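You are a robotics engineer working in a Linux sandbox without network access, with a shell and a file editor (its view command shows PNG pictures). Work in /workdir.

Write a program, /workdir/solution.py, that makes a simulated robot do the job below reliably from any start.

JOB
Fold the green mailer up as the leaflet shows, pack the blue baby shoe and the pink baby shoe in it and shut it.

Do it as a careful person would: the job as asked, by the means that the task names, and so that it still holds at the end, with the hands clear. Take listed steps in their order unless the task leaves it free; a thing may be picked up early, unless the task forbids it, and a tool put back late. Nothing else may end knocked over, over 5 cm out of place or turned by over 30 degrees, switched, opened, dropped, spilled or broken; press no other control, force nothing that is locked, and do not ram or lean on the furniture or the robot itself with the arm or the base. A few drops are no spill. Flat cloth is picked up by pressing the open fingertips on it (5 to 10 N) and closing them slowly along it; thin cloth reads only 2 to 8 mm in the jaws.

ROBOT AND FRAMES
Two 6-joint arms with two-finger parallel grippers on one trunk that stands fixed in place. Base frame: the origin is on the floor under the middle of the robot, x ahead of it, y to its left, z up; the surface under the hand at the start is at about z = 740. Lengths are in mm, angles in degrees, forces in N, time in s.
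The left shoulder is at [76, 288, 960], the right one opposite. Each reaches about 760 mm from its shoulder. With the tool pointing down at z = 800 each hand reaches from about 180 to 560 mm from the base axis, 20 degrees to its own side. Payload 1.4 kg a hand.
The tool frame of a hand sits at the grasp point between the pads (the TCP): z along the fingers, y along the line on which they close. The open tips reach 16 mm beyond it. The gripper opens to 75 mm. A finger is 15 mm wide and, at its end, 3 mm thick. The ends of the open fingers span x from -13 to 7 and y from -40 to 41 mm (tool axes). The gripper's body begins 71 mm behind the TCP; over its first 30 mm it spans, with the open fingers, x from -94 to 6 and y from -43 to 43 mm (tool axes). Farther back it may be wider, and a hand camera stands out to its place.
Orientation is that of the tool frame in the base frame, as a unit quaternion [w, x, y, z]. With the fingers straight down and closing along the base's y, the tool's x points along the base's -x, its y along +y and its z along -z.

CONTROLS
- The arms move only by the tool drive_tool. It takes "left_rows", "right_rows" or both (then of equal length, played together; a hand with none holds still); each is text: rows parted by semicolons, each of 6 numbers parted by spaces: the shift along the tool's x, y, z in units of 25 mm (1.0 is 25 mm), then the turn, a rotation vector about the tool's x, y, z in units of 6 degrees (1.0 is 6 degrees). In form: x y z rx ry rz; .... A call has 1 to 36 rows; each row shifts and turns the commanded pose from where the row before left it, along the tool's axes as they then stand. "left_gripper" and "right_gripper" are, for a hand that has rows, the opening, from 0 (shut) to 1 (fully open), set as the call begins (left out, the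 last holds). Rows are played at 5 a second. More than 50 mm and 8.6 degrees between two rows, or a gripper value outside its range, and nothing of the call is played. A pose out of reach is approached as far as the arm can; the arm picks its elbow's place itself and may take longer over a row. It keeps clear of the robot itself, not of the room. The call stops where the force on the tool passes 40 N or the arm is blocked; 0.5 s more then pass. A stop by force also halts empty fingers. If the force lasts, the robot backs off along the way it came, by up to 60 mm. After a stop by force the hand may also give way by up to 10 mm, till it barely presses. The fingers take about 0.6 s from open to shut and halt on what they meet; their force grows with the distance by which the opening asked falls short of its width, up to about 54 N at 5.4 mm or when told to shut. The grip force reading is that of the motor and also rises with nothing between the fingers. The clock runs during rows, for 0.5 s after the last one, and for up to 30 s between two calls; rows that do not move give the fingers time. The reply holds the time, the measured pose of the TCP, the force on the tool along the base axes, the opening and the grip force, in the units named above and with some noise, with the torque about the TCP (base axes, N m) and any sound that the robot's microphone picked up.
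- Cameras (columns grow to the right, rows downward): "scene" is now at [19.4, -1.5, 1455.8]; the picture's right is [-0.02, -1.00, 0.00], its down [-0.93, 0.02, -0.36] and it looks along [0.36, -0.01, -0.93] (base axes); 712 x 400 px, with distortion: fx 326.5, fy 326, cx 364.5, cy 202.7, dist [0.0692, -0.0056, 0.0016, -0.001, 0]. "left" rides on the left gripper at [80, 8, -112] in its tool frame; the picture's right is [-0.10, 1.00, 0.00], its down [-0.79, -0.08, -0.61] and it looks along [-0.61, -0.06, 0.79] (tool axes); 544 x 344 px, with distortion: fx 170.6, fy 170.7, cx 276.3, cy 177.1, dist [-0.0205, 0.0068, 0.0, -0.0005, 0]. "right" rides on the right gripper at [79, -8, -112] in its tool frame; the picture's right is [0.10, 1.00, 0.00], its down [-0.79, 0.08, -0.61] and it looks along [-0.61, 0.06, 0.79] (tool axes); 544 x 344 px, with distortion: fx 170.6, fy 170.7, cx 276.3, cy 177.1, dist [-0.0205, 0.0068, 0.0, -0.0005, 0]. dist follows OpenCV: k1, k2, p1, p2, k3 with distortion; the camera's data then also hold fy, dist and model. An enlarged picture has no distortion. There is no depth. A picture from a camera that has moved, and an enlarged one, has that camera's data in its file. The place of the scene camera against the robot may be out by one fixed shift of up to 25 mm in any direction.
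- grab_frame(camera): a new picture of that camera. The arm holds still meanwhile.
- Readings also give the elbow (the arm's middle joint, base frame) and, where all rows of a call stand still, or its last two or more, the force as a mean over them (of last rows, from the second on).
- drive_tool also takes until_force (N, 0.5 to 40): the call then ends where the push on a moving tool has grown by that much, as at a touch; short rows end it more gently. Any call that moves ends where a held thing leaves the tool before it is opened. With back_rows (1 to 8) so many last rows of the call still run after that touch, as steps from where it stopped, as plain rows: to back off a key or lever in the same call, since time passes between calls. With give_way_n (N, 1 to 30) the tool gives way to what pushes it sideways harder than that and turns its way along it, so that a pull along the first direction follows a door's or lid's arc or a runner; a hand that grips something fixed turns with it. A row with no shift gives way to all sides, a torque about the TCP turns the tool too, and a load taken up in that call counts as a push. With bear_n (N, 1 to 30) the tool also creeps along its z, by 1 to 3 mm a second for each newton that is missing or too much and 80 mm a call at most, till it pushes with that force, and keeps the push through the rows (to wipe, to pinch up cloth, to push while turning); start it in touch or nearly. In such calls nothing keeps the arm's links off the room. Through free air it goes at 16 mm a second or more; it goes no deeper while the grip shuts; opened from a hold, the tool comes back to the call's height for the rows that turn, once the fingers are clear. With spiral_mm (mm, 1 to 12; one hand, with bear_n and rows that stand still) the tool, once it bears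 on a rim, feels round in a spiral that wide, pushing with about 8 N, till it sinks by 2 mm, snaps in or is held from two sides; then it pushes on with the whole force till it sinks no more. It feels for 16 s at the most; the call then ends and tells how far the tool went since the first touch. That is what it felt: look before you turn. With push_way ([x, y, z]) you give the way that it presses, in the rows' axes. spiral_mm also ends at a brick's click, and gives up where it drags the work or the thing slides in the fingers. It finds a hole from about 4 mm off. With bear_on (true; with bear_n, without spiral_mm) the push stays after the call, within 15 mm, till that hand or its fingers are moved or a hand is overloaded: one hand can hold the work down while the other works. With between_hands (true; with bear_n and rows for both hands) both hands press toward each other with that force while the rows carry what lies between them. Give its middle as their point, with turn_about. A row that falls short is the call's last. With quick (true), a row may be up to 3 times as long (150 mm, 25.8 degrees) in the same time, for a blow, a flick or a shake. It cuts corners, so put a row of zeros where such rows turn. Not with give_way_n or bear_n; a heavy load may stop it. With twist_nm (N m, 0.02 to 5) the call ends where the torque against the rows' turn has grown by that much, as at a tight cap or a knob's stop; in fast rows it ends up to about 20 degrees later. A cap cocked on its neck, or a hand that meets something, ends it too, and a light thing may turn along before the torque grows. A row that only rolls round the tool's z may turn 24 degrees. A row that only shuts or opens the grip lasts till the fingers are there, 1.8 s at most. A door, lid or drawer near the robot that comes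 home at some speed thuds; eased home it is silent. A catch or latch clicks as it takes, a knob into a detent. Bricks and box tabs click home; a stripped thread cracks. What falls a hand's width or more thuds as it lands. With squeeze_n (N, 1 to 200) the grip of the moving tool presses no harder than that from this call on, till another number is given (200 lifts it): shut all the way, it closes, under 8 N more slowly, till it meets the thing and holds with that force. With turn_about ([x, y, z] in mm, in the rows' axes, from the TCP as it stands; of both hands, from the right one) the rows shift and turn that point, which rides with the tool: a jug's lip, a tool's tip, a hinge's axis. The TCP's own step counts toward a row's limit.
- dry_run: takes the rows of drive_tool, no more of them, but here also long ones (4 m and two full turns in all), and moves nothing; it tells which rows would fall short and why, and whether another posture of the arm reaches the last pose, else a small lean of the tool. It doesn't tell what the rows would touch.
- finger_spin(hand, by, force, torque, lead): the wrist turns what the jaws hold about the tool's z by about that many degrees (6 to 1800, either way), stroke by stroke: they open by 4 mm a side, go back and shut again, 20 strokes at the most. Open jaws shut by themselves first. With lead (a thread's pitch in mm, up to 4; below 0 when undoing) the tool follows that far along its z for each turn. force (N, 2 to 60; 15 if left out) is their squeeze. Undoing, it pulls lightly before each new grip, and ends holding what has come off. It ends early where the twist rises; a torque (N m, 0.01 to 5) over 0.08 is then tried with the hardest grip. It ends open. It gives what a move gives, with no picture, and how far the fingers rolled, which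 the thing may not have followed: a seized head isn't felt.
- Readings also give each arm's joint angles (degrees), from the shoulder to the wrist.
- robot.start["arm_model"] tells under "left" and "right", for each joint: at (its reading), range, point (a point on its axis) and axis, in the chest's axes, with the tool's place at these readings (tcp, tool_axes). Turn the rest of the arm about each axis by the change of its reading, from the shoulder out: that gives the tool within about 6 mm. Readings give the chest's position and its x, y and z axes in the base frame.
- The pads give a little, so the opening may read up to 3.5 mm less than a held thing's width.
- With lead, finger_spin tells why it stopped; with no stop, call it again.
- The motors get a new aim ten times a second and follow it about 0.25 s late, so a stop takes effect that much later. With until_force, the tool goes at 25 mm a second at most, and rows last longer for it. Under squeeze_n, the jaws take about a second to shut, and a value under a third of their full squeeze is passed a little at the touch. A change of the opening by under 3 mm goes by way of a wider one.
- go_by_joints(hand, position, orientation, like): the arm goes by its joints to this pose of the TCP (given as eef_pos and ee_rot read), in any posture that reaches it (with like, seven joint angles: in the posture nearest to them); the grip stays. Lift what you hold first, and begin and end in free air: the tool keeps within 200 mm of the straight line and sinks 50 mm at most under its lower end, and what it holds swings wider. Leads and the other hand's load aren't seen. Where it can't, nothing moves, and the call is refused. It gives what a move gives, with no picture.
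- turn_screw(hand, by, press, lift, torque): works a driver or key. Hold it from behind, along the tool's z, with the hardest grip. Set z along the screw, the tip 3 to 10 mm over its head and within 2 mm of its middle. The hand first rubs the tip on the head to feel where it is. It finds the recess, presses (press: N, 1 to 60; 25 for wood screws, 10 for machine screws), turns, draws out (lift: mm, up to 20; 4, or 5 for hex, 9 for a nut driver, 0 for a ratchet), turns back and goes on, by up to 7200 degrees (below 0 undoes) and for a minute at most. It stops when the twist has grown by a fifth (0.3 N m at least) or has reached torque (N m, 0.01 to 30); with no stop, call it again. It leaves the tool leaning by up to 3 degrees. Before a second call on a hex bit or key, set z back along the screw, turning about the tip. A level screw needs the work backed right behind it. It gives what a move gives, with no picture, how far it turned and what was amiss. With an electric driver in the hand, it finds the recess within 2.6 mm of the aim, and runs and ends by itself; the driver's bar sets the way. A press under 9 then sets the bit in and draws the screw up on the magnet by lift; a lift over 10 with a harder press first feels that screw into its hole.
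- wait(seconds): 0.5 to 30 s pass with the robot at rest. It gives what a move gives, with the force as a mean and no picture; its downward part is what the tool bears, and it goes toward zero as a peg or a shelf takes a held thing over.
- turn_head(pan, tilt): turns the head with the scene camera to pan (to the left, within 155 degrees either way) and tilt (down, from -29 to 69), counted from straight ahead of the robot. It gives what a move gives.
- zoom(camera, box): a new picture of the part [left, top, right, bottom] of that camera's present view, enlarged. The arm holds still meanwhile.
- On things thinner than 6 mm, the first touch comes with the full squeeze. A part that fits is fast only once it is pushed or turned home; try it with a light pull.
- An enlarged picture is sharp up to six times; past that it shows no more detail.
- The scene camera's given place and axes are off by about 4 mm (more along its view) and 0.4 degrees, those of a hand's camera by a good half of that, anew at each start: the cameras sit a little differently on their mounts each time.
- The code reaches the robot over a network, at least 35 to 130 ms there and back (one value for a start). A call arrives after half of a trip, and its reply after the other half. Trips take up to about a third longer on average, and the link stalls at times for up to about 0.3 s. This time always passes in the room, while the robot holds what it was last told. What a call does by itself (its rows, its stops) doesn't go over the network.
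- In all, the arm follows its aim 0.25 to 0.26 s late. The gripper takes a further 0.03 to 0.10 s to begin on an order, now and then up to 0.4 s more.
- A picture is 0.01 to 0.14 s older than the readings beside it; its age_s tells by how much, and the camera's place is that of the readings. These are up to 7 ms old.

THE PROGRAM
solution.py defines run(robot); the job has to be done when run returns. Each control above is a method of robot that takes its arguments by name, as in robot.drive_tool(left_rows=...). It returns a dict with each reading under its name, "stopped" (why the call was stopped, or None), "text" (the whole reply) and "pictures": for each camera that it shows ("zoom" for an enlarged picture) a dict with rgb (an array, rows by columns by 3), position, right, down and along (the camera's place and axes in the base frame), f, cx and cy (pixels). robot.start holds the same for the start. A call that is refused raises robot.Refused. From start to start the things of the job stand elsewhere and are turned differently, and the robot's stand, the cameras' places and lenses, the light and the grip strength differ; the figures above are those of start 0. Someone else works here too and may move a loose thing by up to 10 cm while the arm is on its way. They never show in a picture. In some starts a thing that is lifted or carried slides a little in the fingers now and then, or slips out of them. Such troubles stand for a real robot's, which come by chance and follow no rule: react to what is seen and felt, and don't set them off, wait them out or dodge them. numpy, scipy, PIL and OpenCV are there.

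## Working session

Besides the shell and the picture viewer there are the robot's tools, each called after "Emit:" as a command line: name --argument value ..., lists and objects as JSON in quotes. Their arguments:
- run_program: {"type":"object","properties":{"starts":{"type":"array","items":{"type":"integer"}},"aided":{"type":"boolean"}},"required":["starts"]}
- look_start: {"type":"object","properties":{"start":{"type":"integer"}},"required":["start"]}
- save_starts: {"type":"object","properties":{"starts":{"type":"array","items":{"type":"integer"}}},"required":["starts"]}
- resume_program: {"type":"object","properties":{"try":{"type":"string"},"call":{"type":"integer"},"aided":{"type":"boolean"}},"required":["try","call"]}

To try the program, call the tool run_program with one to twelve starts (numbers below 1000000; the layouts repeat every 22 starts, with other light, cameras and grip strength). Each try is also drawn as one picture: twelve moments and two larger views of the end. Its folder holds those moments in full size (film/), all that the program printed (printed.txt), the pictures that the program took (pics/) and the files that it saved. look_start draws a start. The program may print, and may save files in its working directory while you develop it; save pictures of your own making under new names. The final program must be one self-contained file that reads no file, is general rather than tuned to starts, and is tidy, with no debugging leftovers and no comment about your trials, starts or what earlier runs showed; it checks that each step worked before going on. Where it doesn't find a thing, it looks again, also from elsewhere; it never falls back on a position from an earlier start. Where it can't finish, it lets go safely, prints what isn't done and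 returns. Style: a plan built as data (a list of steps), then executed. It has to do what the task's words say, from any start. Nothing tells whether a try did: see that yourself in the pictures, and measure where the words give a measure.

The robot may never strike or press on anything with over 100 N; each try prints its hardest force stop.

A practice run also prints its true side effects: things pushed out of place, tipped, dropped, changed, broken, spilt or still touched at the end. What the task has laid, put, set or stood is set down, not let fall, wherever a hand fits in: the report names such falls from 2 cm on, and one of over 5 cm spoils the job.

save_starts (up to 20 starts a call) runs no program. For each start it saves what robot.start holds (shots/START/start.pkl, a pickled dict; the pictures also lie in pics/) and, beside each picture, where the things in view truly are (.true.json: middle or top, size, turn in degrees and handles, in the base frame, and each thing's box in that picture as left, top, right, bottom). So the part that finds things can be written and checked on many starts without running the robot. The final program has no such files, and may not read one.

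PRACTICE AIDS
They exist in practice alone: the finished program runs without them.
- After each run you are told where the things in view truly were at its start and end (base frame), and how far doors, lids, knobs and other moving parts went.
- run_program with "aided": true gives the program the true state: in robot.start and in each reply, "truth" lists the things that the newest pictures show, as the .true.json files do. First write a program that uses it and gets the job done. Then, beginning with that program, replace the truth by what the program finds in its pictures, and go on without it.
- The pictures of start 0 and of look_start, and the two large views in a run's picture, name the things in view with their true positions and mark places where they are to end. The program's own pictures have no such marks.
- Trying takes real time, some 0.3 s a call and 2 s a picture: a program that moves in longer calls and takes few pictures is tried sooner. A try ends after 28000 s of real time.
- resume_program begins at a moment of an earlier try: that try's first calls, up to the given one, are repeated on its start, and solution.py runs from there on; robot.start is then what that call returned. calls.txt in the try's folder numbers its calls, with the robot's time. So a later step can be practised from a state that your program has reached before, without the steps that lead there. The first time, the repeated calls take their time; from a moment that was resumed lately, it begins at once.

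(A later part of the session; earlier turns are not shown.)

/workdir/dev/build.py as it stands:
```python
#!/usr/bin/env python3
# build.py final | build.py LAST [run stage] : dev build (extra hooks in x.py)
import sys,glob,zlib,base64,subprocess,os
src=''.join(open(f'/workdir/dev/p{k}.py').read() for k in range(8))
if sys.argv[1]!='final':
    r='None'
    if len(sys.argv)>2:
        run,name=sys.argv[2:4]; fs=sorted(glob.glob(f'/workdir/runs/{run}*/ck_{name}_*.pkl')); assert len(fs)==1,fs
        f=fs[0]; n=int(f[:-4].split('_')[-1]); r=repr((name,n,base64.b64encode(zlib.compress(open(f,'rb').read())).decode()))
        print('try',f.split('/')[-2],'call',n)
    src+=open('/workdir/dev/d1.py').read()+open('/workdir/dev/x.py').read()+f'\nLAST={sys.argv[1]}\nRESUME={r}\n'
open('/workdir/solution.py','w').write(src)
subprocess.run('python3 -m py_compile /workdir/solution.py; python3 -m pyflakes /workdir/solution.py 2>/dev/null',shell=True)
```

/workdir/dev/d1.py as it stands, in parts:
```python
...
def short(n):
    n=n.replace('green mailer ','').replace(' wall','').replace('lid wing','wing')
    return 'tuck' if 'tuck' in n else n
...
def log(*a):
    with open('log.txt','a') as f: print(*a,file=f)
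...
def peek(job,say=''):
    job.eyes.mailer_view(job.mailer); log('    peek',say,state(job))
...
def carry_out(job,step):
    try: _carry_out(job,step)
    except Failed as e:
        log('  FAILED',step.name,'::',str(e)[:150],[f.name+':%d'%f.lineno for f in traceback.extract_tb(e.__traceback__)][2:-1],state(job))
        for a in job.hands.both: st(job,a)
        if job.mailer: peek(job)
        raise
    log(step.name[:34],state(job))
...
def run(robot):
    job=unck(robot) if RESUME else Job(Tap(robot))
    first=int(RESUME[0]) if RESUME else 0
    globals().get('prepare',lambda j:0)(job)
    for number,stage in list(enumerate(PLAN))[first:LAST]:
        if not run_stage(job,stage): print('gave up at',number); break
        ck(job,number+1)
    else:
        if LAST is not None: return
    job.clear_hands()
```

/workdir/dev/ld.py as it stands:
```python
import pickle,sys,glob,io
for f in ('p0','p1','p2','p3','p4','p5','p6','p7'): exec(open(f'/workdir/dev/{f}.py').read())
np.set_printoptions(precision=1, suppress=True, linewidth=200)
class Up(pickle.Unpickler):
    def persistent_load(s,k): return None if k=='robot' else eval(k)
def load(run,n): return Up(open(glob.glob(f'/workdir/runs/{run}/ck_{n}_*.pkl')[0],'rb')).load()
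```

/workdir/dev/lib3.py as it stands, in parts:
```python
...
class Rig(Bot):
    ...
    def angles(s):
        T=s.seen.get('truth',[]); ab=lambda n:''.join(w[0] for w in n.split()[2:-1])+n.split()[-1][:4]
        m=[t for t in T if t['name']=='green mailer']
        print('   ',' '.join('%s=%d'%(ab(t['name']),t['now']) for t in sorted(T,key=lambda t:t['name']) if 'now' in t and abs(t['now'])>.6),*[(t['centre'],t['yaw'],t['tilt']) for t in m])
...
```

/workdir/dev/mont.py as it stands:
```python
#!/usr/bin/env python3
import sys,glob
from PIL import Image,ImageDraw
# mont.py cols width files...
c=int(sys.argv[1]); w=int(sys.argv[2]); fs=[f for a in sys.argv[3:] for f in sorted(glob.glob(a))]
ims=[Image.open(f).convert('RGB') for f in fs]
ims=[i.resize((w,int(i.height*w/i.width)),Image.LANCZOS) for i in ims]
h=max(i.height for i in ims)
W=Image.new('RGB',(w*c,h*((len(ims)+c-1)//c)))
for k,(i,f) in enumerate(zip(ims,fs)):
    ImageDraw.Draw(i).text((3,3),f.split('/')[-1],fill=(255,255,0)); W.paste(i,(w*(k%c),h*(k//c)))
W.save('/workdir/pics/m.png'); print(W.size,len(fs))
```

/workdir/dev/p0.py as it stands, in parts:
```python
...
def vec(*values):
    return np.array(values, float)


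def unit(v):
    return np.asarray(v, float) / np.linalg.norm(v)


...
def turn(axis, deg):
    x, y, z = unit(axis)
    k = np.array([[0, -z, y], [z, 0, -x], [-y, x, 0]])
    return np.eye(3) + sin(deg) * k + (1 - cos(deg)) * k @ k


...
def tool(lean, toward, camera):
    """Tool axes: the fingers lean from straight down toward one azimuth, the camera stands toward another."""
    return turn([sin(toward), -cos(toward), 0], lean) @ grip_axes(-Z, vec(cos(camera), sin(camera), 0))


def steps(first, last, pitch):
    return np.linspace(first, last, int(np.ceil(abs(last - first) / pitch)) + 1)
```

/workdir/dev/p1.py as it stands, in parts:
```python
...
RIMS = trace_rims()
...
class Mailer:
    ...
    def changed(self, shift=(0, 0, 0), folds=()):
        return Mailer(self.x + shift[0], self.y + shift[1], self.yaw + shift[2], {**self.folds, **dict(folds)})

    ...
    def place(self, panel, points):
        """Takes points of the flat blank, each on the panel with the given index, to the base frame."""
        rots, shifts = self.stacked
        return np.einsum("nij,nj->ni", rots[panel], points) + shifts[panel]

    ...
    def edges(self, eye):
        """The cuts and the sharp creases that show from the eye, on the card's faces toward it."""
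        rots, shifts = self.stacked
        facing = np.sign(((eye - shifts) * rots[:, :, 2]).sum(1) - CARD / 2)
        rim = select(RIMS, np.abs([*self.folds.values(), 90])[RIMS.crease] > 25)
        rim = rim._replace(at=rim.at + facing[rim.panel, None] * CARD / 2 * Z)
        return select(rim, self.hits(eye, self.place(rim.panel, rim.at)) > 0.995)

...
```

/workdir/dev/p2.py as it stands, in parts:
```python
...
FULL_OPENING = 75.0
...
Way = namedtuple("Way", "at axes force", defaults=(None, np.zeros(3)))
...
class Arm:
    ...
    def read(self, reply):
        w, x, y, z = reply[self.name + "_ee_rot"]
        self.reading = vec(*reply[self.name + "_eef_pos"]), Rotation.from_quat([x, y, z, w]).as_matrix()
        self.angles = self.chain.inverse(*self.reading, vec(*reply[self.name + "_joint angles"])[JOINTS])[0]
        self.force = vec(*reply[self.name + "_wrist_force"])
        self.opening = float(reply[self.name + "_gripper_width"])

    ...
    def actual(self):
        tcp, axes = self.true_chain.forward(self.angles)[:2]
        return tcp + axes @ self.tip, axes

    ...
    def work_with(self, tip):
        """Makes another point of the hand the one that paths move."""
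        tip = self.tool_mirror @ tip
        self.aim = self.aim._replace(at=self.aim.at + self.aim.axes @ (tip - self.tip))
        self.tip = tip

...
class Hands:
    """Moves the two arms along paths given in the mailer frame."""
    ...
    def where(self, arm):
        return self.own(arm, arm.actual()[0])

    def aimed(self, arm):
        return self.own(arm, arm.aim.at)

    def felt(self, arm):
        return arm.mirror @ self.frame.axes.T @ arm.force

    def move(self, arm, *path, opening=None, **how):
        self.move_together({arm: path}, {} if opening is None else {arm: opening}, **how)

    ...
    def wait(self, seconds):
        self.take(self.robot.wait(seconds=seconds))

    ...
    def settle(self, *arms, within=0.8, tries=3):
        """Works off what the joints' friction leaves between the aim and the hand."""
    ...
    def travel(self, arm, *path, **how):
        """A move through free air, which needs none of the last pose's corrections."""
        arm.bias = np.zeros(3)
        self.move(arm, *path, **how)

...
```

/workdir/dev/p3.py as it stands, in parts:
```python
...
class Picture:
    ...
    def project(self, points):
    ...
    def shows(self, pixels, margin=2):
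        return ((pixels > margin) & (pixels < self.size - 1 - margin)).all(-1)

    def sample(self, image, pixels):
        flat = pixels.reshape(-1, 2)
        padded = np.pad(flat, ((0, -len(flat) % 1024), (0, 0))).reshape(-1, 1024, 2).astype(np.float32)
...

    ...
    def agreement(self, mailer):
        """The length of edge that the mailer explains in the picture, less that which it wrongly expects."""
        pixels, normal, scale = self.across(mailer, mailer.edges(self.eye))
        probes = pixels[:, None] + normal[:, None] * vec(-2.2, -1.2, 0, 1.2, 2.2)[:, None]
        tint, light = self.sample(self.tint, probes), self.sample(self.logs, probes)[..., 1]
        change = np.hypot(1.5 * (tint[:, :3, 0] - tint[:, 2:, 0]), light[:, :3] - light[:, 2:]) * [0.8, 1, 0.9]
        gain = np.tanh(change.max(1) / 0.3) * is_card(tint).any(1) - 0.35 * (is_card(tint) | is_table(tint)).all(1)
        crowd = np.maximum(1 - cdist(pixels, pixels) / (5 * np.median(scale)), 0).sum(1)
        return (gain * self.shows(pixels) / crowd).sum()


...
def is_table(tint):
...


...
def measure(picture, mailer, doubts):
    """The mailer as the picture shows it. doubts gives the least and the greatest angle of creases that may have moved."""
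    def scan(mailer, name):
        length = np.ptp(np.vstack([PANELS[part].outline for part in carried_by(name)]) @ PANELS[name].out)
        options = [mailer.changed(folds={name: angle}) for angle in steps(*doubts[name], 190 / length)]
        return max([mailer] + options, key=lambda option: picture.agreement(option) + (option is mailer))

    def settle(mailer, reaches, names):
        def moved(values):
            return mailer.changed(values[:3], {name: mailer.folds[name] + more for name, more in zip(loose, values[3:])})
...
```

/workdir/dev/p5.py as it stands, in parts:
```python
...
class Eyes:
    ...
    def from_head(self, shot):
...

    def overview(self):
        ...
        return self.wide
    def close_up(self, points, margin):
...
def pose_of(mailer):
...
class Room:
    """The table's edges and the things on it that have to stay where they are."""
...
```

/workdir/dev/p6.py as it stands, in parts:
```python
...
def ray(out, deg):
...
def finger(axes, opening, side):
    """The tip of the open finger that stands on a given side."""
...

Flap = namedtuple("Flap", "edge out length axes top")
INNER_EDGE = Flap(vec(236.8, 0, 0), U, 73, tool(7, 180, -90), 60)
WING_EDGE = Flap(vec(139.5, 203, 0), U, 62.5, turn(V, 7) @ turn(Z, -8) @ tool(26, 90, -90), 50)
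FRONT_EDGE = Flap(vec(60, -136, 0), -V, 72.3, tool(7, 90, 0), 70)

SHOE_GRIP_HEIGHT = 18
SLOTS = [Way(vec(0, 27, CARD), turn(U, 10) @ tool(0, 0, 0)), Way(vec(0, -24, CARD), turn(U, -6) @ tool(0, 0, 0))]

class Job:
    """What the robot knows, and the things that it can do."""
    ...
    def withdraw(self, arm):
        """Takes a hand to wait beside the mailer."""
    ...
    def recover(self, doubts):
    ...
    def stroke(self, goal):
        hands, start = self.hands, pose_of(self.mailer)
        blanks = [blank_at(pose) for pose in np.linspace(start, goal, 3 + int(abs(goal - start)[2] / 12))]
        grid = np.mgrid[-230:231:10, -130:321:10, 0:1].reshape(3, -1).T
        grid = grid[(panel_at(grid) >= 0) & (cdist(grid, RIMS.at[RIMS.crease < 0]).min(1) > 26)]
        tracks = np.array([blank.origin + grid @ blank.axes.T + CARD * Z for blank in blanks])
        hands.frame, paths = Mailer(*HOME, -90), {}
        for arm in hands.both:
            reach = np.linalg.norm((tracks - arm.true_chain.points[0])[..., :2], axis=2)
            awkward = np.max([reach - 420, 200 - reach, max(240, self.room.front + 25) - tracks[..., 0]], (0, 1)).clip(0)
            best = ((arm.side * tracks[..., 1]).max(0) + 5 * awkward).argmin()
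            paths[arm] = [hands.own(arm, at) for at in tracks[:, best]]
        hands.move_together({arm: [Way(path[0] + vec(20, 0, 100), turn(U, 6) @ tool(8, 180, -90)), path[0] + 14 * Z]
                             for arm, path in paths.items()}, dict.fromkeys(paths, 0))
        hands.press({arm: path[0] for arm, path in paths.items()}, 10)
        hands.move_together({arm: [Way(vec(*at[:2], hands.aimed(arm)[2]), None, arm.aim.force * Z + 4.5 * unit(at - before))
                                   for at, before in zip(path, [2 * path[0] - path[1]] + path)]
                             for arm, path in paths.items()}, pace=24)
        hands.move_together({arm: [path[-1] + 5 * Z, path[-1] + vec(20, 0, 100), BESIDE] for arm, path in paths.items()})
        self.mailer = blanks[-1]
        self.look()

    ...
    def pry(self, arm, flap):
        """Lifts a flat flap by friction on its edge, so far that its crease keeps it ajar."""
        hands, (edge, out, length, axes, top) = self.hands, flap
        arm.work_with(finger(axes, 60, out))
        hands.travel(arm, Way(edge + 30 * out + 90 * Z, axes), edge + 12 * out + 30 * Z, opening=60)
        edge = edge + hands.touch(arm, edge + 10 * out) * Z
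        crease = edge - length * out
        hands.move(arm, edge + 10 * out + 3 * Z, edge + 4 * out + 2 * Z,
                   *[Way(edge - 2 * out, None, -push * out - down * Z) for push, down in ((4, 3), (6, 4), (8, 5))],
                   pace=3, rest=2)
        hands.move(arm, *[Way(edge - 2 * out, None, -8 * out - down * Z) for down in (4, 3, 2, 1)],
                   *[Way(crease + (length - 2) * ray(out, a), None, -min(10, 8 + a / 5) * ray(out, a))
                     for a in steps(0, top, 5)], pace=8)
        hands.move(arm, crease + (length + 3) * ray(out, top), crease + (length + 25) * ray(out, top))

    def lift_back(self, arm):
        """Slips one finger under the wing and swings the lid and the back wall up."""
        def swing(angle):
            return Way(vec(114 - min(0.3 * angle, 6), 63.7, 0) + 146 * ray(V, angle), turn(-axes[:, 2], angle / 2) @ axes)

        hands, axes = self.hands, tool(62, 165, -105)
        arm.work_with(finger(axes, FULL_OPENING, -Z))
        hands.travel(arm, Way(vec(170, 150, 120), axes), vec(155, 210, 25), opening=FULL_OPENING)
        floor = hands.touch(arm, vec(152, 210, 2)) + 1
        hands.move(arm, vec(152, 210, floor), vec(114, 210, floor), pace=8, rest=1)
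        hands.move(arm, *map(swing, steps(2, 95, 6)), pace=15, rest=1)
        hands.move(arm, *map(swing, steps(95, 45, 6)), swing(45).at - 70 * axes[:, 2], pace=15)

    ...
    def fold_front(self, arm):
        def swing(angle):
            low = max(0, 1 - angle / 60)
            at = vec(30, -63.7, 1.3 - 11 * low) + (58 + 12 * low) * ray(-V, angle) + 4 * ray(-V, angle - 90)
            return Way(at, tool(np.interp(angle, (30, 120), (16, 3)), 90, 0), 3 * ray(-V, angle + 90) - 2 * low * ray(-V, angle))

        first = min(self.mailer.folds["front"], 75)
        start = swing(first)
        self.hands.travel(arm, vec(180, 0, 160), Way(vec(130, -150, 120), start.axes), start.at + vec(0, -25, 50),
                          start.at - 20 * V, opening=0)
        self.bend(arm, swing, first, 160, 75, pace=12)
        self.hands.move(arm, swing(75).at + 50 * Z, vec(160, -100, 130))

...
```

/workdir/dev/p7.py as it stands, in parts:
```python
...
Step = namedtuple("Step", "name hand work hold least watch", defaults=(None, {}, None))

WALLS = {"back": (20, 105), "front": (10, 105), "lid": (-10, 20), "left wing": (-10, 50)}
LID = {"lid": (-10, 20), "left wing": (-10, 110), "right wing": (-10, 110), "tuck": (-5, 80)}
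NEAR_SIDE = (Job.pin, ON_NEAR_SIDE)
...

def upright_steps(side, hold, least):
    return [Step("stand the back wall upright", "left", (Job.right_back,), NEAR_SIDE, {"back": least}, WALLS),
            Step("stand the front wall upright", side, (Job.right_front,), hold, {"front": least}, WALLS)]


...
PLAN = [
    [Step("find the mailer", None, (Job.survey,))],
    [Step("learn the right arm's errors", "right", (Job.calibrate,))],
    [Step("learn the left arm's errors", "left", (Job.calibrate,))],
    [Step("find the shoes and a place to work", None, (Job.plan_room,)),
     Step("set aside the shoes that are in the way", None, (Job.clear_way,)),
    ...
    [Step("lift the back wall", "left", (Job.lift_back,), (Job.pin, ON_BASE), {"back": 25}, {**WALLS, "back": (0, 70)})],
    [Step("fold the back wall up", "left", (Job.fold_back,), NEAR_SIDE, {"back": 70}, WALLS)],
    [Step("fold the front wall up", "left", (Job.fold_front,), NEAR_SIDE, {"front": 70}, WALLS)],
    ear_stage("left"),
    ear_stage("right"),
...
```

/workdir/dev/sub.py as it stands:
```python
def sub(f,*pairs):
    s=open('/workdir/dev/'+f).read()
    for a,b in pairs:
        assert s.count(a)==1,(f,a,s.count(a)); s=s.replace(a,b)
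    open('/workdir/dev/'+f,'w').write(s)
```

View /workdir/pics/m.png

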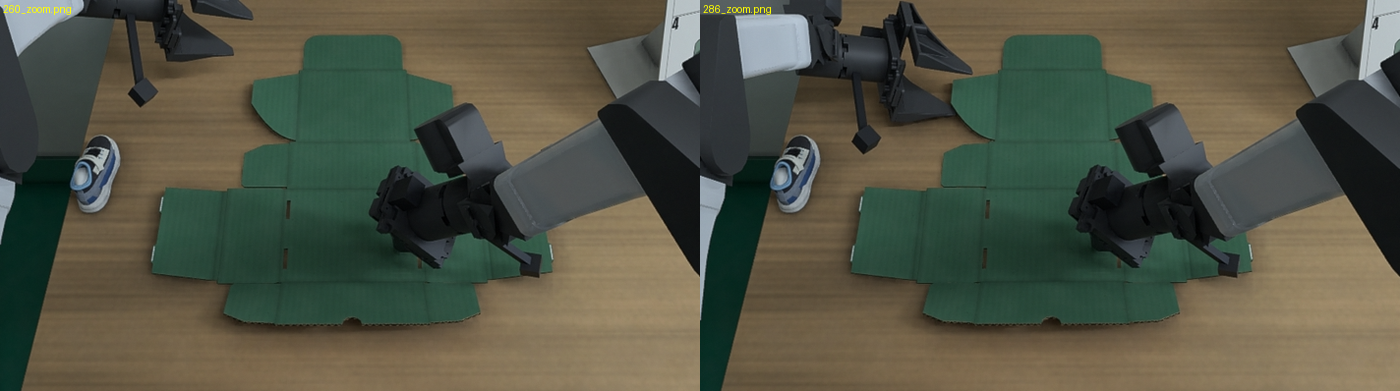

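```bash
cd /workdir/dev; cat >> d1.py <<'E'
_take=Hands.take
def take(s,reply):
    _take(s,reply)
    fn=[f.name for f in traceback.extract_stack() if f.name in Job.__dict__ or f.name in('touch','press','settle','grip')]
    with open('trace.txt','a') as f:
        print(s.robot.n,'%.1f'%s.robot.t,'>'.join(fn[-2:]),*[f'| {a.name[0]} {s.aimed(a)} e{s.where(a)-s.aimed(a)} F{s.felt(a)} w{a.opening:.0f} q{a.angles.round().astype(int)}'.replace('[ ','[').replace('[ ','[') for a in s.both],reply.get('stopped') or '',' '.join(l for l in reply['text'].splitlines() if 'heard' in l),file=f)
Hands.take=take
E
cat > x.py <<'E'
def prepare(job):
    h=job.hands; L=h.left; job.eyes.overview(); job.withdraw(L)
    axes = tool(62, 165, -105)
    L.work_with(finger(axes, FULL_OPENING, -Z))
    def obs(n):
        for k in range(n):
            r=job.robot.wait(seconds=0.5); h.take(r); p=job.eyes.close_up(L.aim.at[None],200); log(job.robot.n,r['left_joint angles'],r['left_eef_pos'],h.where(L),p.project(L.actual()[0]))
    h.travel(L, Way(vec(170, 150, 120), axes),opening=75); obs(2)
    h.move(L,vec(155, 210, 25)); obs(3)
    try: h.move(L,vec(152,210,13),pace=15,rest=2); h.settle(L,within=1.2,tries=2)
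    except Failed as e: log(e)
    obs(3)
E
./build.py 8 066_start14 8
```

```text
try 066_start14 call 212
```

Emit:
resume_program --try "066_start14" --call 212

```text
start 14: the program ran to its end; ended at 396 s after 22 calls; force stops 0; side effects: shoe mailer is still touched; picture: runs/067_start14/film.png
truly, at the start (base frame, mm): green mailer middle [502.0, -160.0, 741.0], turned 19.0 degrees; blue baby shoe middle [343.0, 278.0, 768.0], turned -44.0 degrees; green mailer inside top [500.0, -156.0, 743.0], turned 19.0 degrees; pink baby shoe middle [305.0, -538.0, 768.0], turned -23.0 degrees; yellow duster middle [355.0, -700.0, 757.0]; green mailer left lid wing middle [337.0, -6.0, 741.0], turned to 0.0 degrees (shut 90.0, open 0.0); green mailer left back ear middle [362.0, -104.0, 741.0], turned to 0.0 degrees (shut 90.0, open 0.0); green mailer lid middle [436.0, 28.0, 741.0], turned to -0.0 degrees (shut 90.0, open 0.0); green mailer tuck flap middle [405.0, 118.0, 741.0], turned to -0.0 degrees (shut 90.0, open 0.0); green mailer back wall middle [469.0, -65.0, 741.0], turned to -0.0 degrees (shut 90.0, open 0.0); green mailer left wall top middle [346.0, -214.0, 741.0], turned to 0.0 degrees (shut 90.0, open 0.0); green mailer left inner wall middle [309.0, -227.0, 741.0], turned to 0.0 degrees (shut 90.0, open 0.0); green mailer left outer wall middle [384.0, -201.0, 741.0], turned to 0.0 degrees (shut 90.0, open 0.0); green mailer right lid wing middle [535.0, 63.0, 741.0], turned to 0.0 degrees (shut 90.0, open 0.0); green mailer right back ear middle [577.0, -29.0, 741.0], turned to 0.0 degrees (shut 90.0, open 0.0); green mailer left front ear middle [427.0, -291.0, 741.0], turned to -0.0 degrees (shut 90.0, open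 0.0)
truly, at the end (base frame, mm): green mailer middle [388.0, 4.0, 741.0], turned -90.0 degrees; blue baby shoe middle [472.0, 337.0, 768.0], turned -1.0 degrees; green mailer inside top [392.0, 4.0, 743.0], turned -90.0 degrees; pink baby shoe middle [305.0, -538.0, 768.0], turned -23.0 degrees; green mailer back wall middle [489.0, 4.0, 741.0], turned to 0.0 degrees (shut 90.0, open 0.0); green mailer left lid wing middle [587.0, 109.0, 747.0], turned to 10.9 degrees (shut 90.0, open 0.0); green mailer left back ear middle [487.0, 118.0, 742.0], turned to 0.1 degrees (shut 90.0, open 0.0); green mailer left outer wall middle [387.0, 129.0, 742.0], turned to 0.0 degrees (shut 90.0, open 0.0); green mailer left wall top middle [387.0, 169.0, 742.0], turned to -0.1 degrees (shut 90.0, open 0.0); green mailer front wall middle [293.0, 3.0, 760.0], turned to 30.8 degrees (shut 90.0, open 0.0); green mailer right back ear middle [488.0, -109.0, 742.0], turned to 0.2 degrees (shut 90.0, open 0.0); green mailer lid middle [588.0, 5.0, 742.0], turned to -0.0 degrees (shut 90.0, open 0.0); green mailer right outer wall middle [389.0, -121.0, 742.0], turned to 0.0 degrees (shut 90.0, open 0.0); green mailer left front ear middle [293.0, 117.0, 760.0], turned to 0.1 degrees (shut 90.0, open 0.0); green mailer left inner wall middle [387.0, 207.0, 750.0], turned to 13.4 degrees (shut 90.0, open 0.0); green mailer tuck flap middle [683.0, 6.0, 742.0], turned to 0.2 degrees (shut 90.0, open 0.0)
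truly, parts that move: green mailer left lid wing turns from 90 (shut) to 0 (open) degrees: 0 at the start, 0 to 29.4 on the way, 10.9 at the end; green mailer left back ear turns from 90 (shut) to 0 (open) degrees: 0 at the start, 0 to 0.2 on the way, 0.1 at the end; green mailer lid turns from 90 (shut) to 0 (open) degrees: -0 at the start, -0 to -0 on the way, -0 at the end; green mailer tuck flap turns from 90 (shut) to 0 (open) degrees: -0 at the start, -0 to 0.2 on the way, 0.2 at the end; green mailer back wall turns from 90 (shut) to 0 (open) degrees: -0 at the start, -0 to -0 on the way, 0 at the end; green mailer left wall top turns from 90 (shut) to 0 (open) degrees: 0 at the start, -0.1 to 12.8 on the way, -0.1 at the end; green mailer left inner wall turns from 90 (shut) to 0 (open) degrees: 0 at the start, 0 to 36.7 on the way, 13.4 at the end; green mailer left outer wall turns from 90 (shut) to 0 (open) degrees: 0 at the start, 0 to 0 on the way, 0 at the end
```

```bash
cd /workdir/runs/067*; cat log.txt; cut -d'|' -f1,2 trace.txt | tr -s ' '; python3 /workdir/dev/mont.py 4 350 $(ls pics/*zoom.png | tail -8)
```

```text
216 [-3.7, 54.3, 0.0, 64.9, 45.4, 29.7, 20.4] [544.3, 178.9, 898.0] [173.5 147.6 114.7] [386.3 181.8]
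218 [-3.7, 54.3, 0.0, 64.9, 45.4, 29.7, 20.4] [544.3, 178.9, 898.0] [173.5 147.6 114.7] [386.3 181.8]
221 [-1.5, 86.8, 0.0, 24.2, 51.2, 29.6, 24.5] [602.2, 160.9, 796.7] [155.5 205.1  15.4] [384.5 191. ]
223 [-1.5, 86.5, 0.0, 24.3, 50.5, 29.6, 24.5] [605.1, 160.9, 800.0] [155.4 208.8  18.9] [384.3 184.7]
225 [-1.5, 86.5, 0.0, 24.3, 50.4, 29.6, 24.5] [605.2, 160.8, 800.0] [155.3 208.9  18.9] [384.4 184.6]
230 [-1.2, 88.3, 0.0, 22.7, 49.6, 29.6, 25.4] [605.7, 157.2, 790.4] [151.6 209.2   9.5] [383.1 183.9]
232 [-1.2, 88.3, 0.0, 22.7, 49.6, 29.6, 25.4] [605.7, 157.2, 790.5] [151.6 209.2   9.6] [383.1 183.8]
234 [-1.2, 88.3, 0.0, 22.7, 49.6, 29.6, 25.4] [605.7, 157.2, 790.6] [151.6 209.2   9.7] [383.  183.7]
214 382.2 | l [170. 150. 120.] e[4.1 -3.4 -5.5] F[-0. 1. 0.] w75 q[-4 54 65 46 30 20] 
215 383.2 | l [170. 150. 120.] e[3.5 -2.4 -5.3] F[0.7 1.6 1.1] w75 q[-4 54 65 45 30 20] 
217 384.5 | l [170. 150. 120.] e[3.5 -2.4 -5.3] F[1.4 2. 1. ] w75 q[-4 54 65 45 30 20] 
219 386.0 | l [155. 210. 25.] e[0.8 2.8 -2.9] F[-0.3 -2.6 2.1] w75 q[-2 86 25 49 30 24] 
220 387.0 | l [155. 210. 25.] e[0.5 -4.9 -9.6] F[1.2 3.7 -0.3] w75 q[-2 87 24 51 30 24] 
222 388.2 | l [155. 210. 25.] e[0.4 -1.2 -6.1] F[0.6 4.2 -0.9] w75 q[-2 87 24 51 30 24] 
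224 389.4 | l [155. 210. 25.] e[0.3 -1.1 -6.1] F[0.9 4.2 -1.5] w75 q[-2 87 24 51 30 24] 
226 390.7 | l [152. 210. 13.] e[-0.3 -1.1 -1.7] F[0.9 -4.7 0.8] w75 q[-1 87 26 48 29 25] 
227 391.7 settle | l [152. 210. 13.] e[0.1 -0.9 -2. ] F[0.2 -0.3 0.6] w75 q[-1 87 26 48 30 25] 
228 392.7 settle | l [152. 210. 13.] e[-0.1 0.2 -2.6] F[-0.4 2.4 -1.9] w75 q[-1 88 22 50 30 25] 
229 393.8 | l [152. 210. 13.] e[-0.4 -0.8 -3.5] F[-0.1 3.3 -1. ] w75 q[-1 88 23 50 29 25] 
231 395.0 | l [152. 210. 13.] e[-0.4 -0.8 -3.4] F[0.5 2.2 -1.4] w75 q[-1 88 23 50 29 25] 
233 396.2 | l [152. 210. 13.] e[-0.4 -0.8 -3.3] F[0.1 2.2 -0.8] w75 q[-1 88 23 50 29 25] 
(1400, 390) 8
```

```bash
cd /workdir/dev; cat >> ld.py <<'E'
import json
from PIL import Image
def shot(run,call):
    d=glob.glob(f'/workdir/runs/{run}')[0]
    z=sorted(glob.glob(d+'/pics/*zoom.png')); zc=[int(l.split()[0]) for l in open(d+'/calls.txt') if l.split()[-1]=='zoom']
    M=dict(zip(zc[::-1],z[::-1])); f=M[call]; j=json.load(open(f[:-3]+'json')); j['rgb']=np.array(Image.open(f).convert('RGB')); return j
def draw(pic,m,name='/workdir/pics/m.png',k=2):
    im=cv2.resize(pic.rgb.astype(np.uint8),None,fx=k,fy=k,interpolation=cv2.INTER_CUBIC)
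    r=m.edges(pic.eye)
    for p in pic.project(m.place(r.panel,r.at)): cv2.circle(im,tuple(np.round((p+0.5)*k-0.5).astype(int)),1,(255,0,0),-1)
    if name: cv2.imwrite(name,im[:,:,::-1])
    return im
E
cat > t21.py <<'E'
exec(open('ld.py').read())
job=load('066_start17',11); pic=job.eyes.from_head(shot('066_start17',251)); m=job.mailer
W=PLAN[11][0].watch; print({k:round(v) for k,v in m.folds.items() if v})
r=measure(pic,m,W); print(pic.agreement(r),{k:round(v) for k,v in r.folds.items() if v})
t=r.changed(folds={'front':87,'left front ear':54,'right front ear':-10,'left back ear':-10,'right back ear':-10}); print(pic.agreement(t))
for n,rng in (('front',range(10,105,4)),('left front ear',range(-20,110,6))):
    for base in (m,t): print(n,[round(pic.agreement(base.changed(folds={n:a}))) for a in rng])
cv2.imwrite('/workdir/pics/m.png',np.hstack([draw(pic,x,None)[300:,250:1150] for x in (r,t)])[:,:,::-1])
E
python3 t21.py
```

```text
{'front': 85, 'back': 85, 'lid': 2, 'right inner': 15, 'left wing': 16, 'left inner': 14}
308.5730564057892 {'front': 36, 'back': 85, 'lid': 2, 'right inner': 15, 'left front ear': -1, 'left back ear': -10, 'left wing': 16, 'left inner': 14}
333.4777077293648
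front [234, 234, 234, 236, 269, 272, 293, 275, 247, 248, 248, 249, 252, 254, 269, 262, 260, 257, 261, 293, 280, 247, 248, 249]
front [250, 251, 251, 249, 278, 281, 294, 310, 276, 275, 279, 282, 284, 287, 298, 293, 292, 286, 290, 332, 339, 291, 283, 277]
left front ear [281, 281, 284, 295, 293, 293, 295, 296, 297, 299, 301, 302, 309, 304, 304, 298, 296, 296, 298, 296, 298, 295]
left front ear [302, 303, 306, 317, 317, 317, 317, 317, 321, 322, 323, 323, 330, 333, 326, 321, 319, 318, 320, 319, 321, 318]
```

View /workdir/pics/m.png

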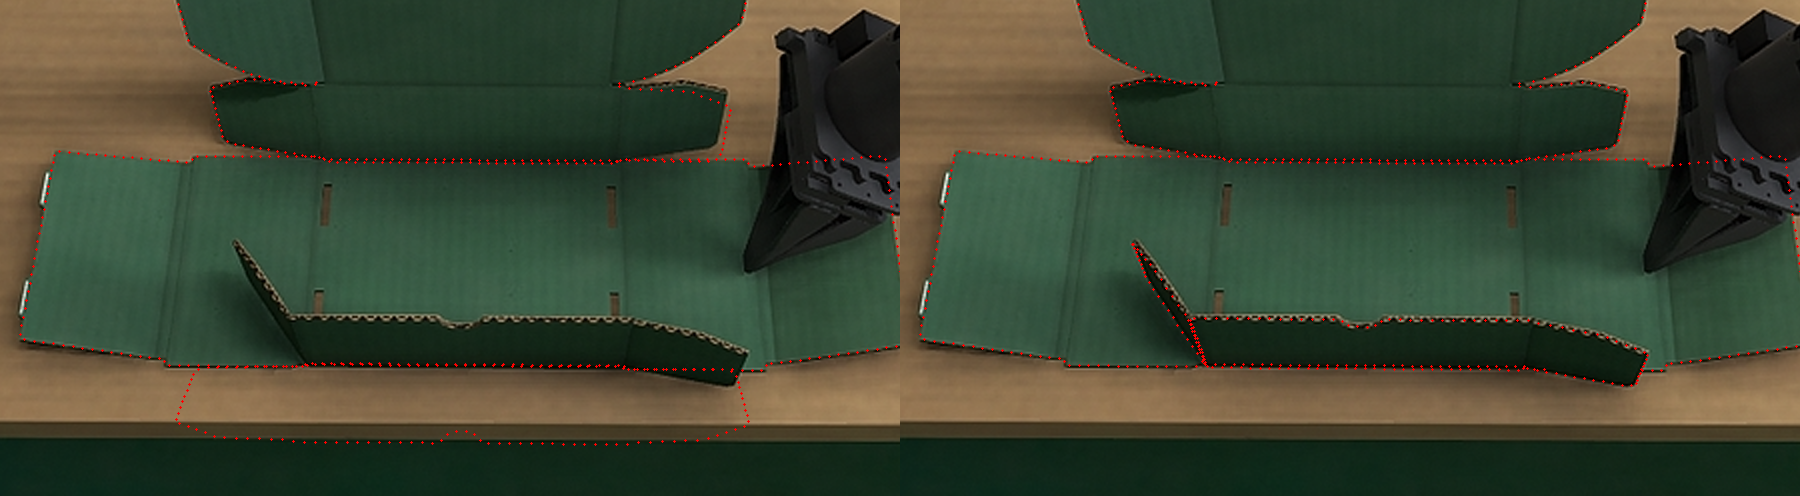

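```bash
cd /workdir/dev; python3 - <<'E'
from sub import sub
sub('p3.py',('''        return (gain * self.shows(pixels) / crowd).sum()
''','''        within = self.project(mailer.place(RIMS.panel, RIMS.at - 6 * RIMS.out))
        return (gain * self.shows(pixels) / crowd).sum() - 0.7 * is_table(self.sample(self.tint, within)).sum()
'''),('''        options = [mailer.changed(folds={name: angle}) for angle in steps(*doubts[name], 190 / length)]
''','''        options = [mailer.changed(folds={name: angle}) for angle in steps(*doubts[name], 190 / length)]
        if name == "lid" and "back" in doubts:
            options += [option.changed(folds={"back": mailer.folds["back"] - 0.72 * (option.folds[name] - mailer.folds[name])})
                        for option in options]
'''))
sub('p7.py',('''"lid": (-10, 20), "left wing": (-10, 50)}
LID = {"lid": (-10, 20),''','''"lid": (-10, 25), "left wing": (-10, 50)}
LID = {"lid": (-10, 25),'''),
('''    [Step("fold the back wall up", "left", (Job.fold_back,), NEAR_SIDE, {"back": 70}, WALLS)],
    [Step("fold the front wall up", "left", (Job.fold_front,), NEAR_SIDE, {"front": 70}, WALLS)],
''','''    wall_stage("back", Job.fold_back),
    wall_stage("front", Job.fold_front),
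'''),('''def upright_steps(''','''def wall_stage(wall, work):
    watch = {**WALLS, f"left {wall} ear": (-20, 5), f"right {wall} ear": (-20, 5)}
    return [Step(f"fold the {wall} wall up", "left", (work,), NEAR_SIDE, {wall: 70}, watch)]


def upright_steps('''))
sub('p6.py',('''"edge out length axes top")
INNER_EDGE = Flap(vec(236.8, 0, 0), U, 73, tool(7, 180, -90), 60)''','''"edge out length axes top push")
INNER_EDGE = Flap(vec(236.8, 0, 0), U, 73, tool(7, 180, -90), 60, 8)'''),('tool(26, 90, -90), 50)','tool(26, 90, -90), 50, 8)'),('tool(7, 90, 0), 70)','tool(7, 90, 0), 70, 12)'),
('(edge, out, length, axes, top) =','(edge, out, length, axes, top, push) ='),
('''-push * out - down * Z) for push, down in ((4, 3), (6, 4), (8, 5))],''','''-share * push * out - down * Z) for share, down in ((0.5, 3), (0.75, 4), (1, 5))],'''),
('''-8 * out - down * Z)''','''-push * out - down * Z)'''),('''-min(10, 8 + a / 5) * ray(out, a))''','''-np.interp(a, (0, 10, 30), (push, push + 2, 10)) * ray(out, a))'''),
('''hands, axes = self.hands, tool(62, 165, -105)''','''hands, axes = self.hands, tool(62, 152, -118)'''),
('''        hands.travel(arm, Way(vec(170, 150, 120), axes), vec(155, 210, 25), opening=FULL_OPENING)
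''','''        hands.travel(arm, Way(vec(170, 150, 120), axes), opening=FULL_OPENING)
        hands.move(arm, vec(155, 210, 25), pace=15, rest=2)
'''),
('''Way(vec(130, -150, 120), start.axes), start.at + vec(0, -25, 50),
                          start.at - 20 * V, opening=0)''','''Way(vec(130, -125, 120), tool(8, 90, 0)), start.at + vec(0, -15, 45),
                          start.at - 15 * V, opening=0)'''))
E
cat >> d1.py <<'E'
_measure=measure
def measure(pic,m,doubts):
    t0=time.process_time(); r=_measure(pic,m,doubts)
    if doubts and DEVJOB:
        tap=DEVJOB[0].robot; true={short(k):v['now'] for k,v in tap.truth.items() if 'now' in v and k in tap.fresh}
        sh=dict(rgb=pic.rgb.astype(np.uint8),position=pic.eye,right=pic.axes[:,0],down=pic.axes[:,1],along=pic.axes[:,2],f=pic.focal[0],cx=pic.centre[0],cy=pic.centre[1])
        with open(f'look_{tap.n}.pkl','wb') as f: pickle.dump((sh,pic.wood,(m.x,m.y,m.yaw,m.folds),doubts,true,r.folds,time.process_time()-t0),f)
    return r
DEVJOB=[]
E
sed -i 's/    first=int(RESUME\[0\]) if RESUME else 0/    first=int(RESUME[0]) if RESUME else 0; DEVJOB.append(job)/' d1.py
cat > t21.py <<'E'
exec(open('ld.py').read()); import time
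job=load('066_start17',11); pic=job.eyes.from_head(shot('066_start17',251)); m=job.mailer
t=time.time(); r=measure(pic,m,PLAN[11][0].watch); print(time.time()-t,{k:round(v) for k,v in r.folds.items() if v})
job=load('066_start9',9); pic=job.eyes.from_head(shot('066_start9',236)); m=job.mailer
t=time.time(); r=measure(pic,m,PLAN[9][0].watch); print(time.time()-t,{k:round(v) for k,v in r.folds.items() if v})
E
python3 t21.py
cat > x.py <<'E'
ATTEMPTS=1
_mv=Hands.move
def mv(s,arm,*p,**k):
    if k.get('pace')==8 and len(p)>10:
        for a,b in ((0,4),(4,7),(7,9)): _mv(s,arm,*p[a:b],**k); peek(DEVJOB[0])
        p=p[9:]
    _mv(s,arm,*p,**k)
def prepare(job):
    job.eyes.overview()
    for push in (8,12,12):
        step=PLAN[7][0]._replace(work=(Job.pry,FRONT_EDGE._replace(push=push)))
        try: carry_out(job,step); break
        except Failed: Hands.move=mv if push==12 else _mv
E
./build.py 7 066_start3 7
```

```text
11.32629656791687 {'front': 87, 'back': 85, 'lid': 2, 'right inner': 15, 'left front ear': 53, 'left back ear': -10, 'left wing': 16, 'left inner': 14}
9.403143644332886 {'front': 30, 'back': 87, 'lid': 14, 'right back ear': -7, 'right inner': 16, 'left back ear': -10, 'left wing': 15, 'left inner': 13}
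try 066_start3 call 195
```

Emit:
resume_program --try "066_start3" --call 195 --aided true

```text
start 3: the program ran to its end; ended at 321 s after 8 calls; force stops 4, the hardest at 60 N; side effects: none; picture: runs/068_start3/film.png
truly, at the start (base frame, mm): green mailer middle [488.0, -71.0, 741.0], turned 53.0 degrees; blue baby shoe middle [442.0, 264.0, 768.0], turned -112.0 degrees; green mailer inside top [484.0, -68.0, 743.0], turned 53.0 degrees; pink baby shoe middle [348.0, -352.0, 768.0], turned -164.0 degrees; green mailer lid middle [328.0, 49.0, 741.0], turned to -0.0 degrees (shut 90.0, open 0.0); green mailer tuck flap middle [252.0, 106.0, 741.0], turned to -0.0 degrees (shut 90.0, open 0.0); green mailer right lid wing middle [390.0, 133.0, 741.0], turned to 0.0 degrees (shut 90.0, open 0.0); green mailer back wall middle [407.0, -10.0, 741.0], turned to -0.0 degrees (shut 90.0, open 0.0); green mailer left lid wing middle [265.0, -35.0, 741.0], turned to 0.0 degrees (shut 90.0, open 0.0); green mailer right back ear middle [476.0, 80.0, 741.0], turned to 0.0 degrees (shut 90.0, open 0.0); green mailer left back ear middle [340.0, -102.0, 741.0], turned to 0.0 degrees (shut 90.0, open 0.0); green mailer left wall top middle [389.0, -203.0, 741.0], turned to 0.0 degrees (shut 90.0, open 0.0); green mailer left inner wall middle [365.0, -234.0, 741.0], turned to 0.0 degrees (shut 90.0, open 0.0); green mailer left outer wall middle [413.0, -171.0, 741.0], turned to 0.0 degrees (shut 90.0, open 0.0); green mailer right outer wall middle [562.0, 30.0, 741.0], turned to 0.0 degrees (shut 90.0, open 0.0); green mailer left front ear middle [499.0, -221.0, 741.0], turned to -0.0 degrees (shut 90.0, open 0.0)
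truly, at the end (base frame, mm): green mailer middle [461.0, -146.0, 742.0], turned 18.0 degrees; blue baby shoe middle [461.0, 365.0, 768.0], turned -180.0 degrees; green mailer inside top [460.0, -142.0, 743.0], turned 18.0 degrees; pink baby shoe middle [354.0, -380.0, 768.0], turned -180.0 degrees; green mailer right lid wing middle [499.0, 76.0, 742.0], turned to 0.0 degrees (shut 90.0, open 0.0); green mailer lid middle [400.0, 44.0, 742.0], turned to -0.0 degrees (shut 90.0, open 0.0); green mailer back wall middle [430.0, -50.0, 742.0], turned to -0.0 degrees (shut 90.0, open 0.0); green mailer right back ear middle [539.0, -17.0, 742.0], turned to 0.0 degrees (shut 90.0, open 0.0); green mailer tuck flap middle [371.0, 134.0, 742.0], turned to 0.4 degrees (shut 90.0, open 0.0); green mailer left lid wing middle [301.0, 12.0, 742.0], turned to 0.1 degrees (shut 90.0, open 0.0); green mailer left back ear middle [322.0, -86.0, 742.0], turned to 0.1 degrees (shut 90.0, open 0.0); green mailer right outer wall middle [580.0, -108.0, 742.0], turned to -0.0 degrees (shut 90.0, open 0.0); green mailer right wall top middle [618.0, -95.0, 742.0], turned to -0.0 degrees (shut 90.0, open 0.0); green mailer left outer wall middle [342.0, -184.0, 742.0], turned to 0.0 degrees (shut 90.0, open 0.0); green mailer right inner wall middle [656.0, -83.0, 742.0], turned to 0.0 degrees (shut 90.0, open 0.0); green mailer left wall top middle [304.0, -197.0, 742.0], turned to -0.0 degrees (shut 90.0, open 0.0)
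truly, parts that move: green mailer lid turns from 90 (shut) to 0 (open) degrees: -0 at the start, -0.3 to -0 on the way, -0 at the end; green mailer tuck flap turns from 90 (shut) to 0 (open) degrees: -0 at the start, -0 to 0.5 on the way, 0.4 at the end; green mailer right lid wing turns from 90 (shut) to 0 (open) degrees: 0 at the start, -0.1 to 0.1 on the way, 0 at the end; green mailer back wall turns from 90 (shut) to 0 (open) degrees: -0 at the start, -0.1 to 0.2 on the way, -0 at the end; green mailer left lid wing turns from 90 (shut) to 0 (open) degrees: 0 at the start, 0 to 0.1 on the way, 0.1 at the end; green mailer right back ear turns from 90 (shut) to 0 (open) degrees: 0 at the start, 0 to 0.1 on the way, 0 at the end; green mailer left back ear turns from 90 (shut) to 0 (open) degrees: 0 at the start, 0 to 0.1 on the way, 0.1 at the end; green mailer left wall top turns from 90 (shut) to 0 (open) degrees: 0 at the start, -0.1 to 0 on the way, -0 at the end
```

```bash
cd /workdir/runs/068*; cat log.txt | cut -c1-170; cut -d'|' -f1,2 trace.txt | tr -s ' ' | grep -E 'pry' | cut -d' ' -f1,3,6-20
```

```text
  FAILED lift the edge of the front flap :: a move was cut short (right hand out of reach, approached as far as the arm can: row 4 (row 4: the arm would meet the other ar
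    [197]  l aim [229.7 -20.3 125. ] err [-152.   125.1  -56.2] F [-0.4  1.1 -1.4] w60
    [197]  r aim [197.4 102.5 147.8] err [0. 0. 0.] F [ 3.5 -4.  -0.3] w0
    peek  [198 314s] 389,10,-90 d(-72,156,-108)
  FAILED lift the edge of the front flap :: a move was cut short (right hand out of reach, approached as far as the arm can: row 10 (row 10: the arm would meet the other 
    [200]  l aim [229.7 -20.3 125. ] err [-149.9  125.8  -55.3] F [ 0.2  0.7 -1.6] w60
    [200]  r aim [-15.9  45.   76.2] err [0. 0. 0.] F [ 2.6 -5.8  1.6] w0
    peek  [201 320s] 389,10,-90 d(-72,156,-108) Rinn=13/0
  FAILED lift the edge of the front flap :: a move was cut short (left hand out of reach, approached as far as the arm can: row 1 (row 1: the arm would meet the other arm
    [202]  l aim [ 50.  103.9  61.6] err [0. 0. 0.] F [ 0.9  0.3 -1.6] w60
    [202]  r aim [-15.9  45.   76.2] err [-0.1 -0.1  0. ] F [ 1.1 -3.1  2.1] w0
    peek  [203 321s] 389,10,-90 d(-72,156,-108)
202 pry [60. -148. 30.] e[-10. 251.9 31.6] F[0.9 0.3 -1.6] w60 q[29 77 16 89 105
```

```bash
cd /workdir/dev; python3 - <<'E'
from sub import sub
sub('p6.py',('''turn(U, 6) @ tool(8, 180, -90)), path[0]''','''DRAG_AXES), path[0]'''),('''for arm, path in paths.items()}, 10)''','''for arm, path in paths.items()}, DRAG_N)'''),('4.5 * unit(at - before)','0.45 * DRAG_N * unit(at - before)'),('''paths.items()}, pace=24)''','''paths.items()}, pace=DRAG_PACE)'''),('.min(1) > 26)]','.min(1) > 32)]'),
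('''SHOE_GRIP_HEIGHT = 18
''','''DRAG_AXES, DRAG_N, DRAG_PACE = turn(U, 6) @ tool(8, 180, -90), 10, 20
SHOE_GRIP_HEIGHT = 18
'''))
E
cat > x.py <<'E'
def prepare(job):
    global DRAG_AXES,DRAG_N,DRAG_PACE
    job.room=Room(job.eyes.overview(),job.mailer,[])
    job.stroke(pose_of(job.mailer)+(-30,0,0))
    for nm,DRAG_AXES,DRAG_N,DRAG_PACE in (('cur',turn(U, 6) @ tool(8, 180, -90),10,20),('flush',turn(U,6)@tool(0,180,-90),10,20),('upright',tool(0,180,-90),10,20),('corner',tool(15,180,0),10,20),('N6',turn(U,6)@tool(0,180,-90),5,20),('slow',turn(U,6)@tool(0,180,-90),10,8)):
        for s in (1,-1):
            a=pose_of(job.mailer); log(nm)
            try: job.stroke(a+(0,0,28*s))
            except Failed as e: log(e); job.recover({})
            log('   ==',nm,s,pose_of(job.mailer)-a)
E
./build.py 3 062_start3 3
```

```text
try 062_start3 call 46
```

Emit:
resume_program --try "062_start3" --call 46

```text
start 3: the program ran to its end; ended at 281 s after 112 calls; force stops 1, the hardest at 40 N; side effects: none; picture: runs/069_start3/film.png
truly, at the start (base frame, mm): green mailer middle [488.0, -71.0, 741.0], turned 53.0 degrees; blue baby shoe middle [442.0, 264.0, 768.0], turned -112.0 degrees; green mailer inside top [484.0, -68.0, 743.0], turned 53.0 degrees; pink baby shoe middle [348.0, -352.0, 768.0], turned -164.0 degrees; green mailer lid middle [328.0, 49.0, 741.0], turned to -0.0 degrees (shut 90.0, open 0.0); green mailer tuck flap middle [252.0, 106.0, 741.0], turned to -0.0 degrees (shut 90.0, open 0.0); green mailer right lid wing middle [390.0, 133.0, 741.0], turned to 0.0 degrees (shut 90.0, open 0.0); green mailer back wall middle [407.0, -10.0, 741.0], turned to -0.0 degrees (shut 90.0, open 0.0); green mailer left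 lid wing middle [265.0, -35.0, 741.0], turned to 0.0 degrees (shut 90.0, open 0.0); green mailer right back ear middle [476.0, 80.0, 741.0], turned to 0.0 degrees (shut 90.0, open 0.0); green mailer left back ear middle [340.0, -102.0, 741.0], turned to 0.0 degrees (shut 90.0, open 0.0); green mailer left wall top middle [389.0, -203.0, 741.0], turned to 0.0 degrees (shut 90.0, open 0.0); green mailer left inner wall middle [365.0, -234.0, 741.0], turned to 0.0 degrees (shut 90.0, open 0.0); green mailer left outer wall middle [413.0, -171.0, 741.0], turned to 0.0 degrees (shut 90.0, open 0.0); green mailer right outer wall middle [562.0, 30.0, 741.0], turned to 0.0 degrees (shut 90.0, open 0.0); green mailer left front ear middle [499.0, -221.0, 741.0], turned to -0.0 degrees (shut 90.0, open 0.0)
truly, at the end (base frame, mm): green mailer middle [441.0, -92.0, 742.0], turned 82.0 degrees; blue baby shoe middle [442.0, 264.0, 768.0], turned -112.0 degrees; green mailer inside top [437.0, -91.0, 743.0], turned 82.0 degrees; pink baby shoe middle [306.0, -391.0, 768.0], turned -173.0 degrees; green mailer left inner wall middle [412.0, -294.0, 742.0], turned to 0.0 degrees (shut 90.0, open 0.0); yellow duster middle [405.0, -650.0, 757.0]; green mailer left wall top middle [417.0, -255.0, 741.0], turned to -0.0 degrees (shut 90.0, open 0.0); green mailer left back ear middle [327.0, -190.0, 742.0], turned to 0.1 degrees (shut 90.0, open 0.0); green mailer left outer wall middle [423.0, -216.0, 742.0], turned to 0.0 degrees (shut 90.0, open 0.0); green mailer left lid wing middle [228.0, -166.0, 742.0], turned to 0.1 degrees (shut 90.0, open 0.0); green mailer left front ear middle [523.0, -219.0, 742.0], turned to 0.0 degrees (shut 90.0, open 0.0)
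truly, parts that move: green mailer lid turns from 90 (shut) to 0 (open) degrees: -0 at the start, -0 to -0 on the way, -0 at the end; green mailer tuck flap turns from 90 (shut) to 0 (open) degrees: -0 at the start, -0 to 0.4 on the way, 0.4 at the end; green mailer right lid wing turns from 90 (shut) to 0 (open) degrees: 0 at the start, 0 to 0 on the way, 0 at the end; green mailer back wall turns from 90 (shut) to 0 (open) degrees: -0 at the start, -0 to -0 on the way, 0 at the end; green mailer left lid wing turns from 90 (shut) to 0 (open) degrees: 0 at the start, 0 to 0.1 on the way, 0.1 at the end; green mailer right back ear turns from 90 (shut) to 0 (open) degrees: 0 at the start, 0 to 0.3 on the way, 0.3 at the end; green mailer left back ear turns from 90 (shut) to 0 (open) degrees: 0 at the start, 0 to 0.1 on the way, 0.1 at the end; green mailer left wall top turns from 90 (shut) to 0 (open) degrees: 0 at the start, -0.2 to 0 on the way, -0 at the end
```

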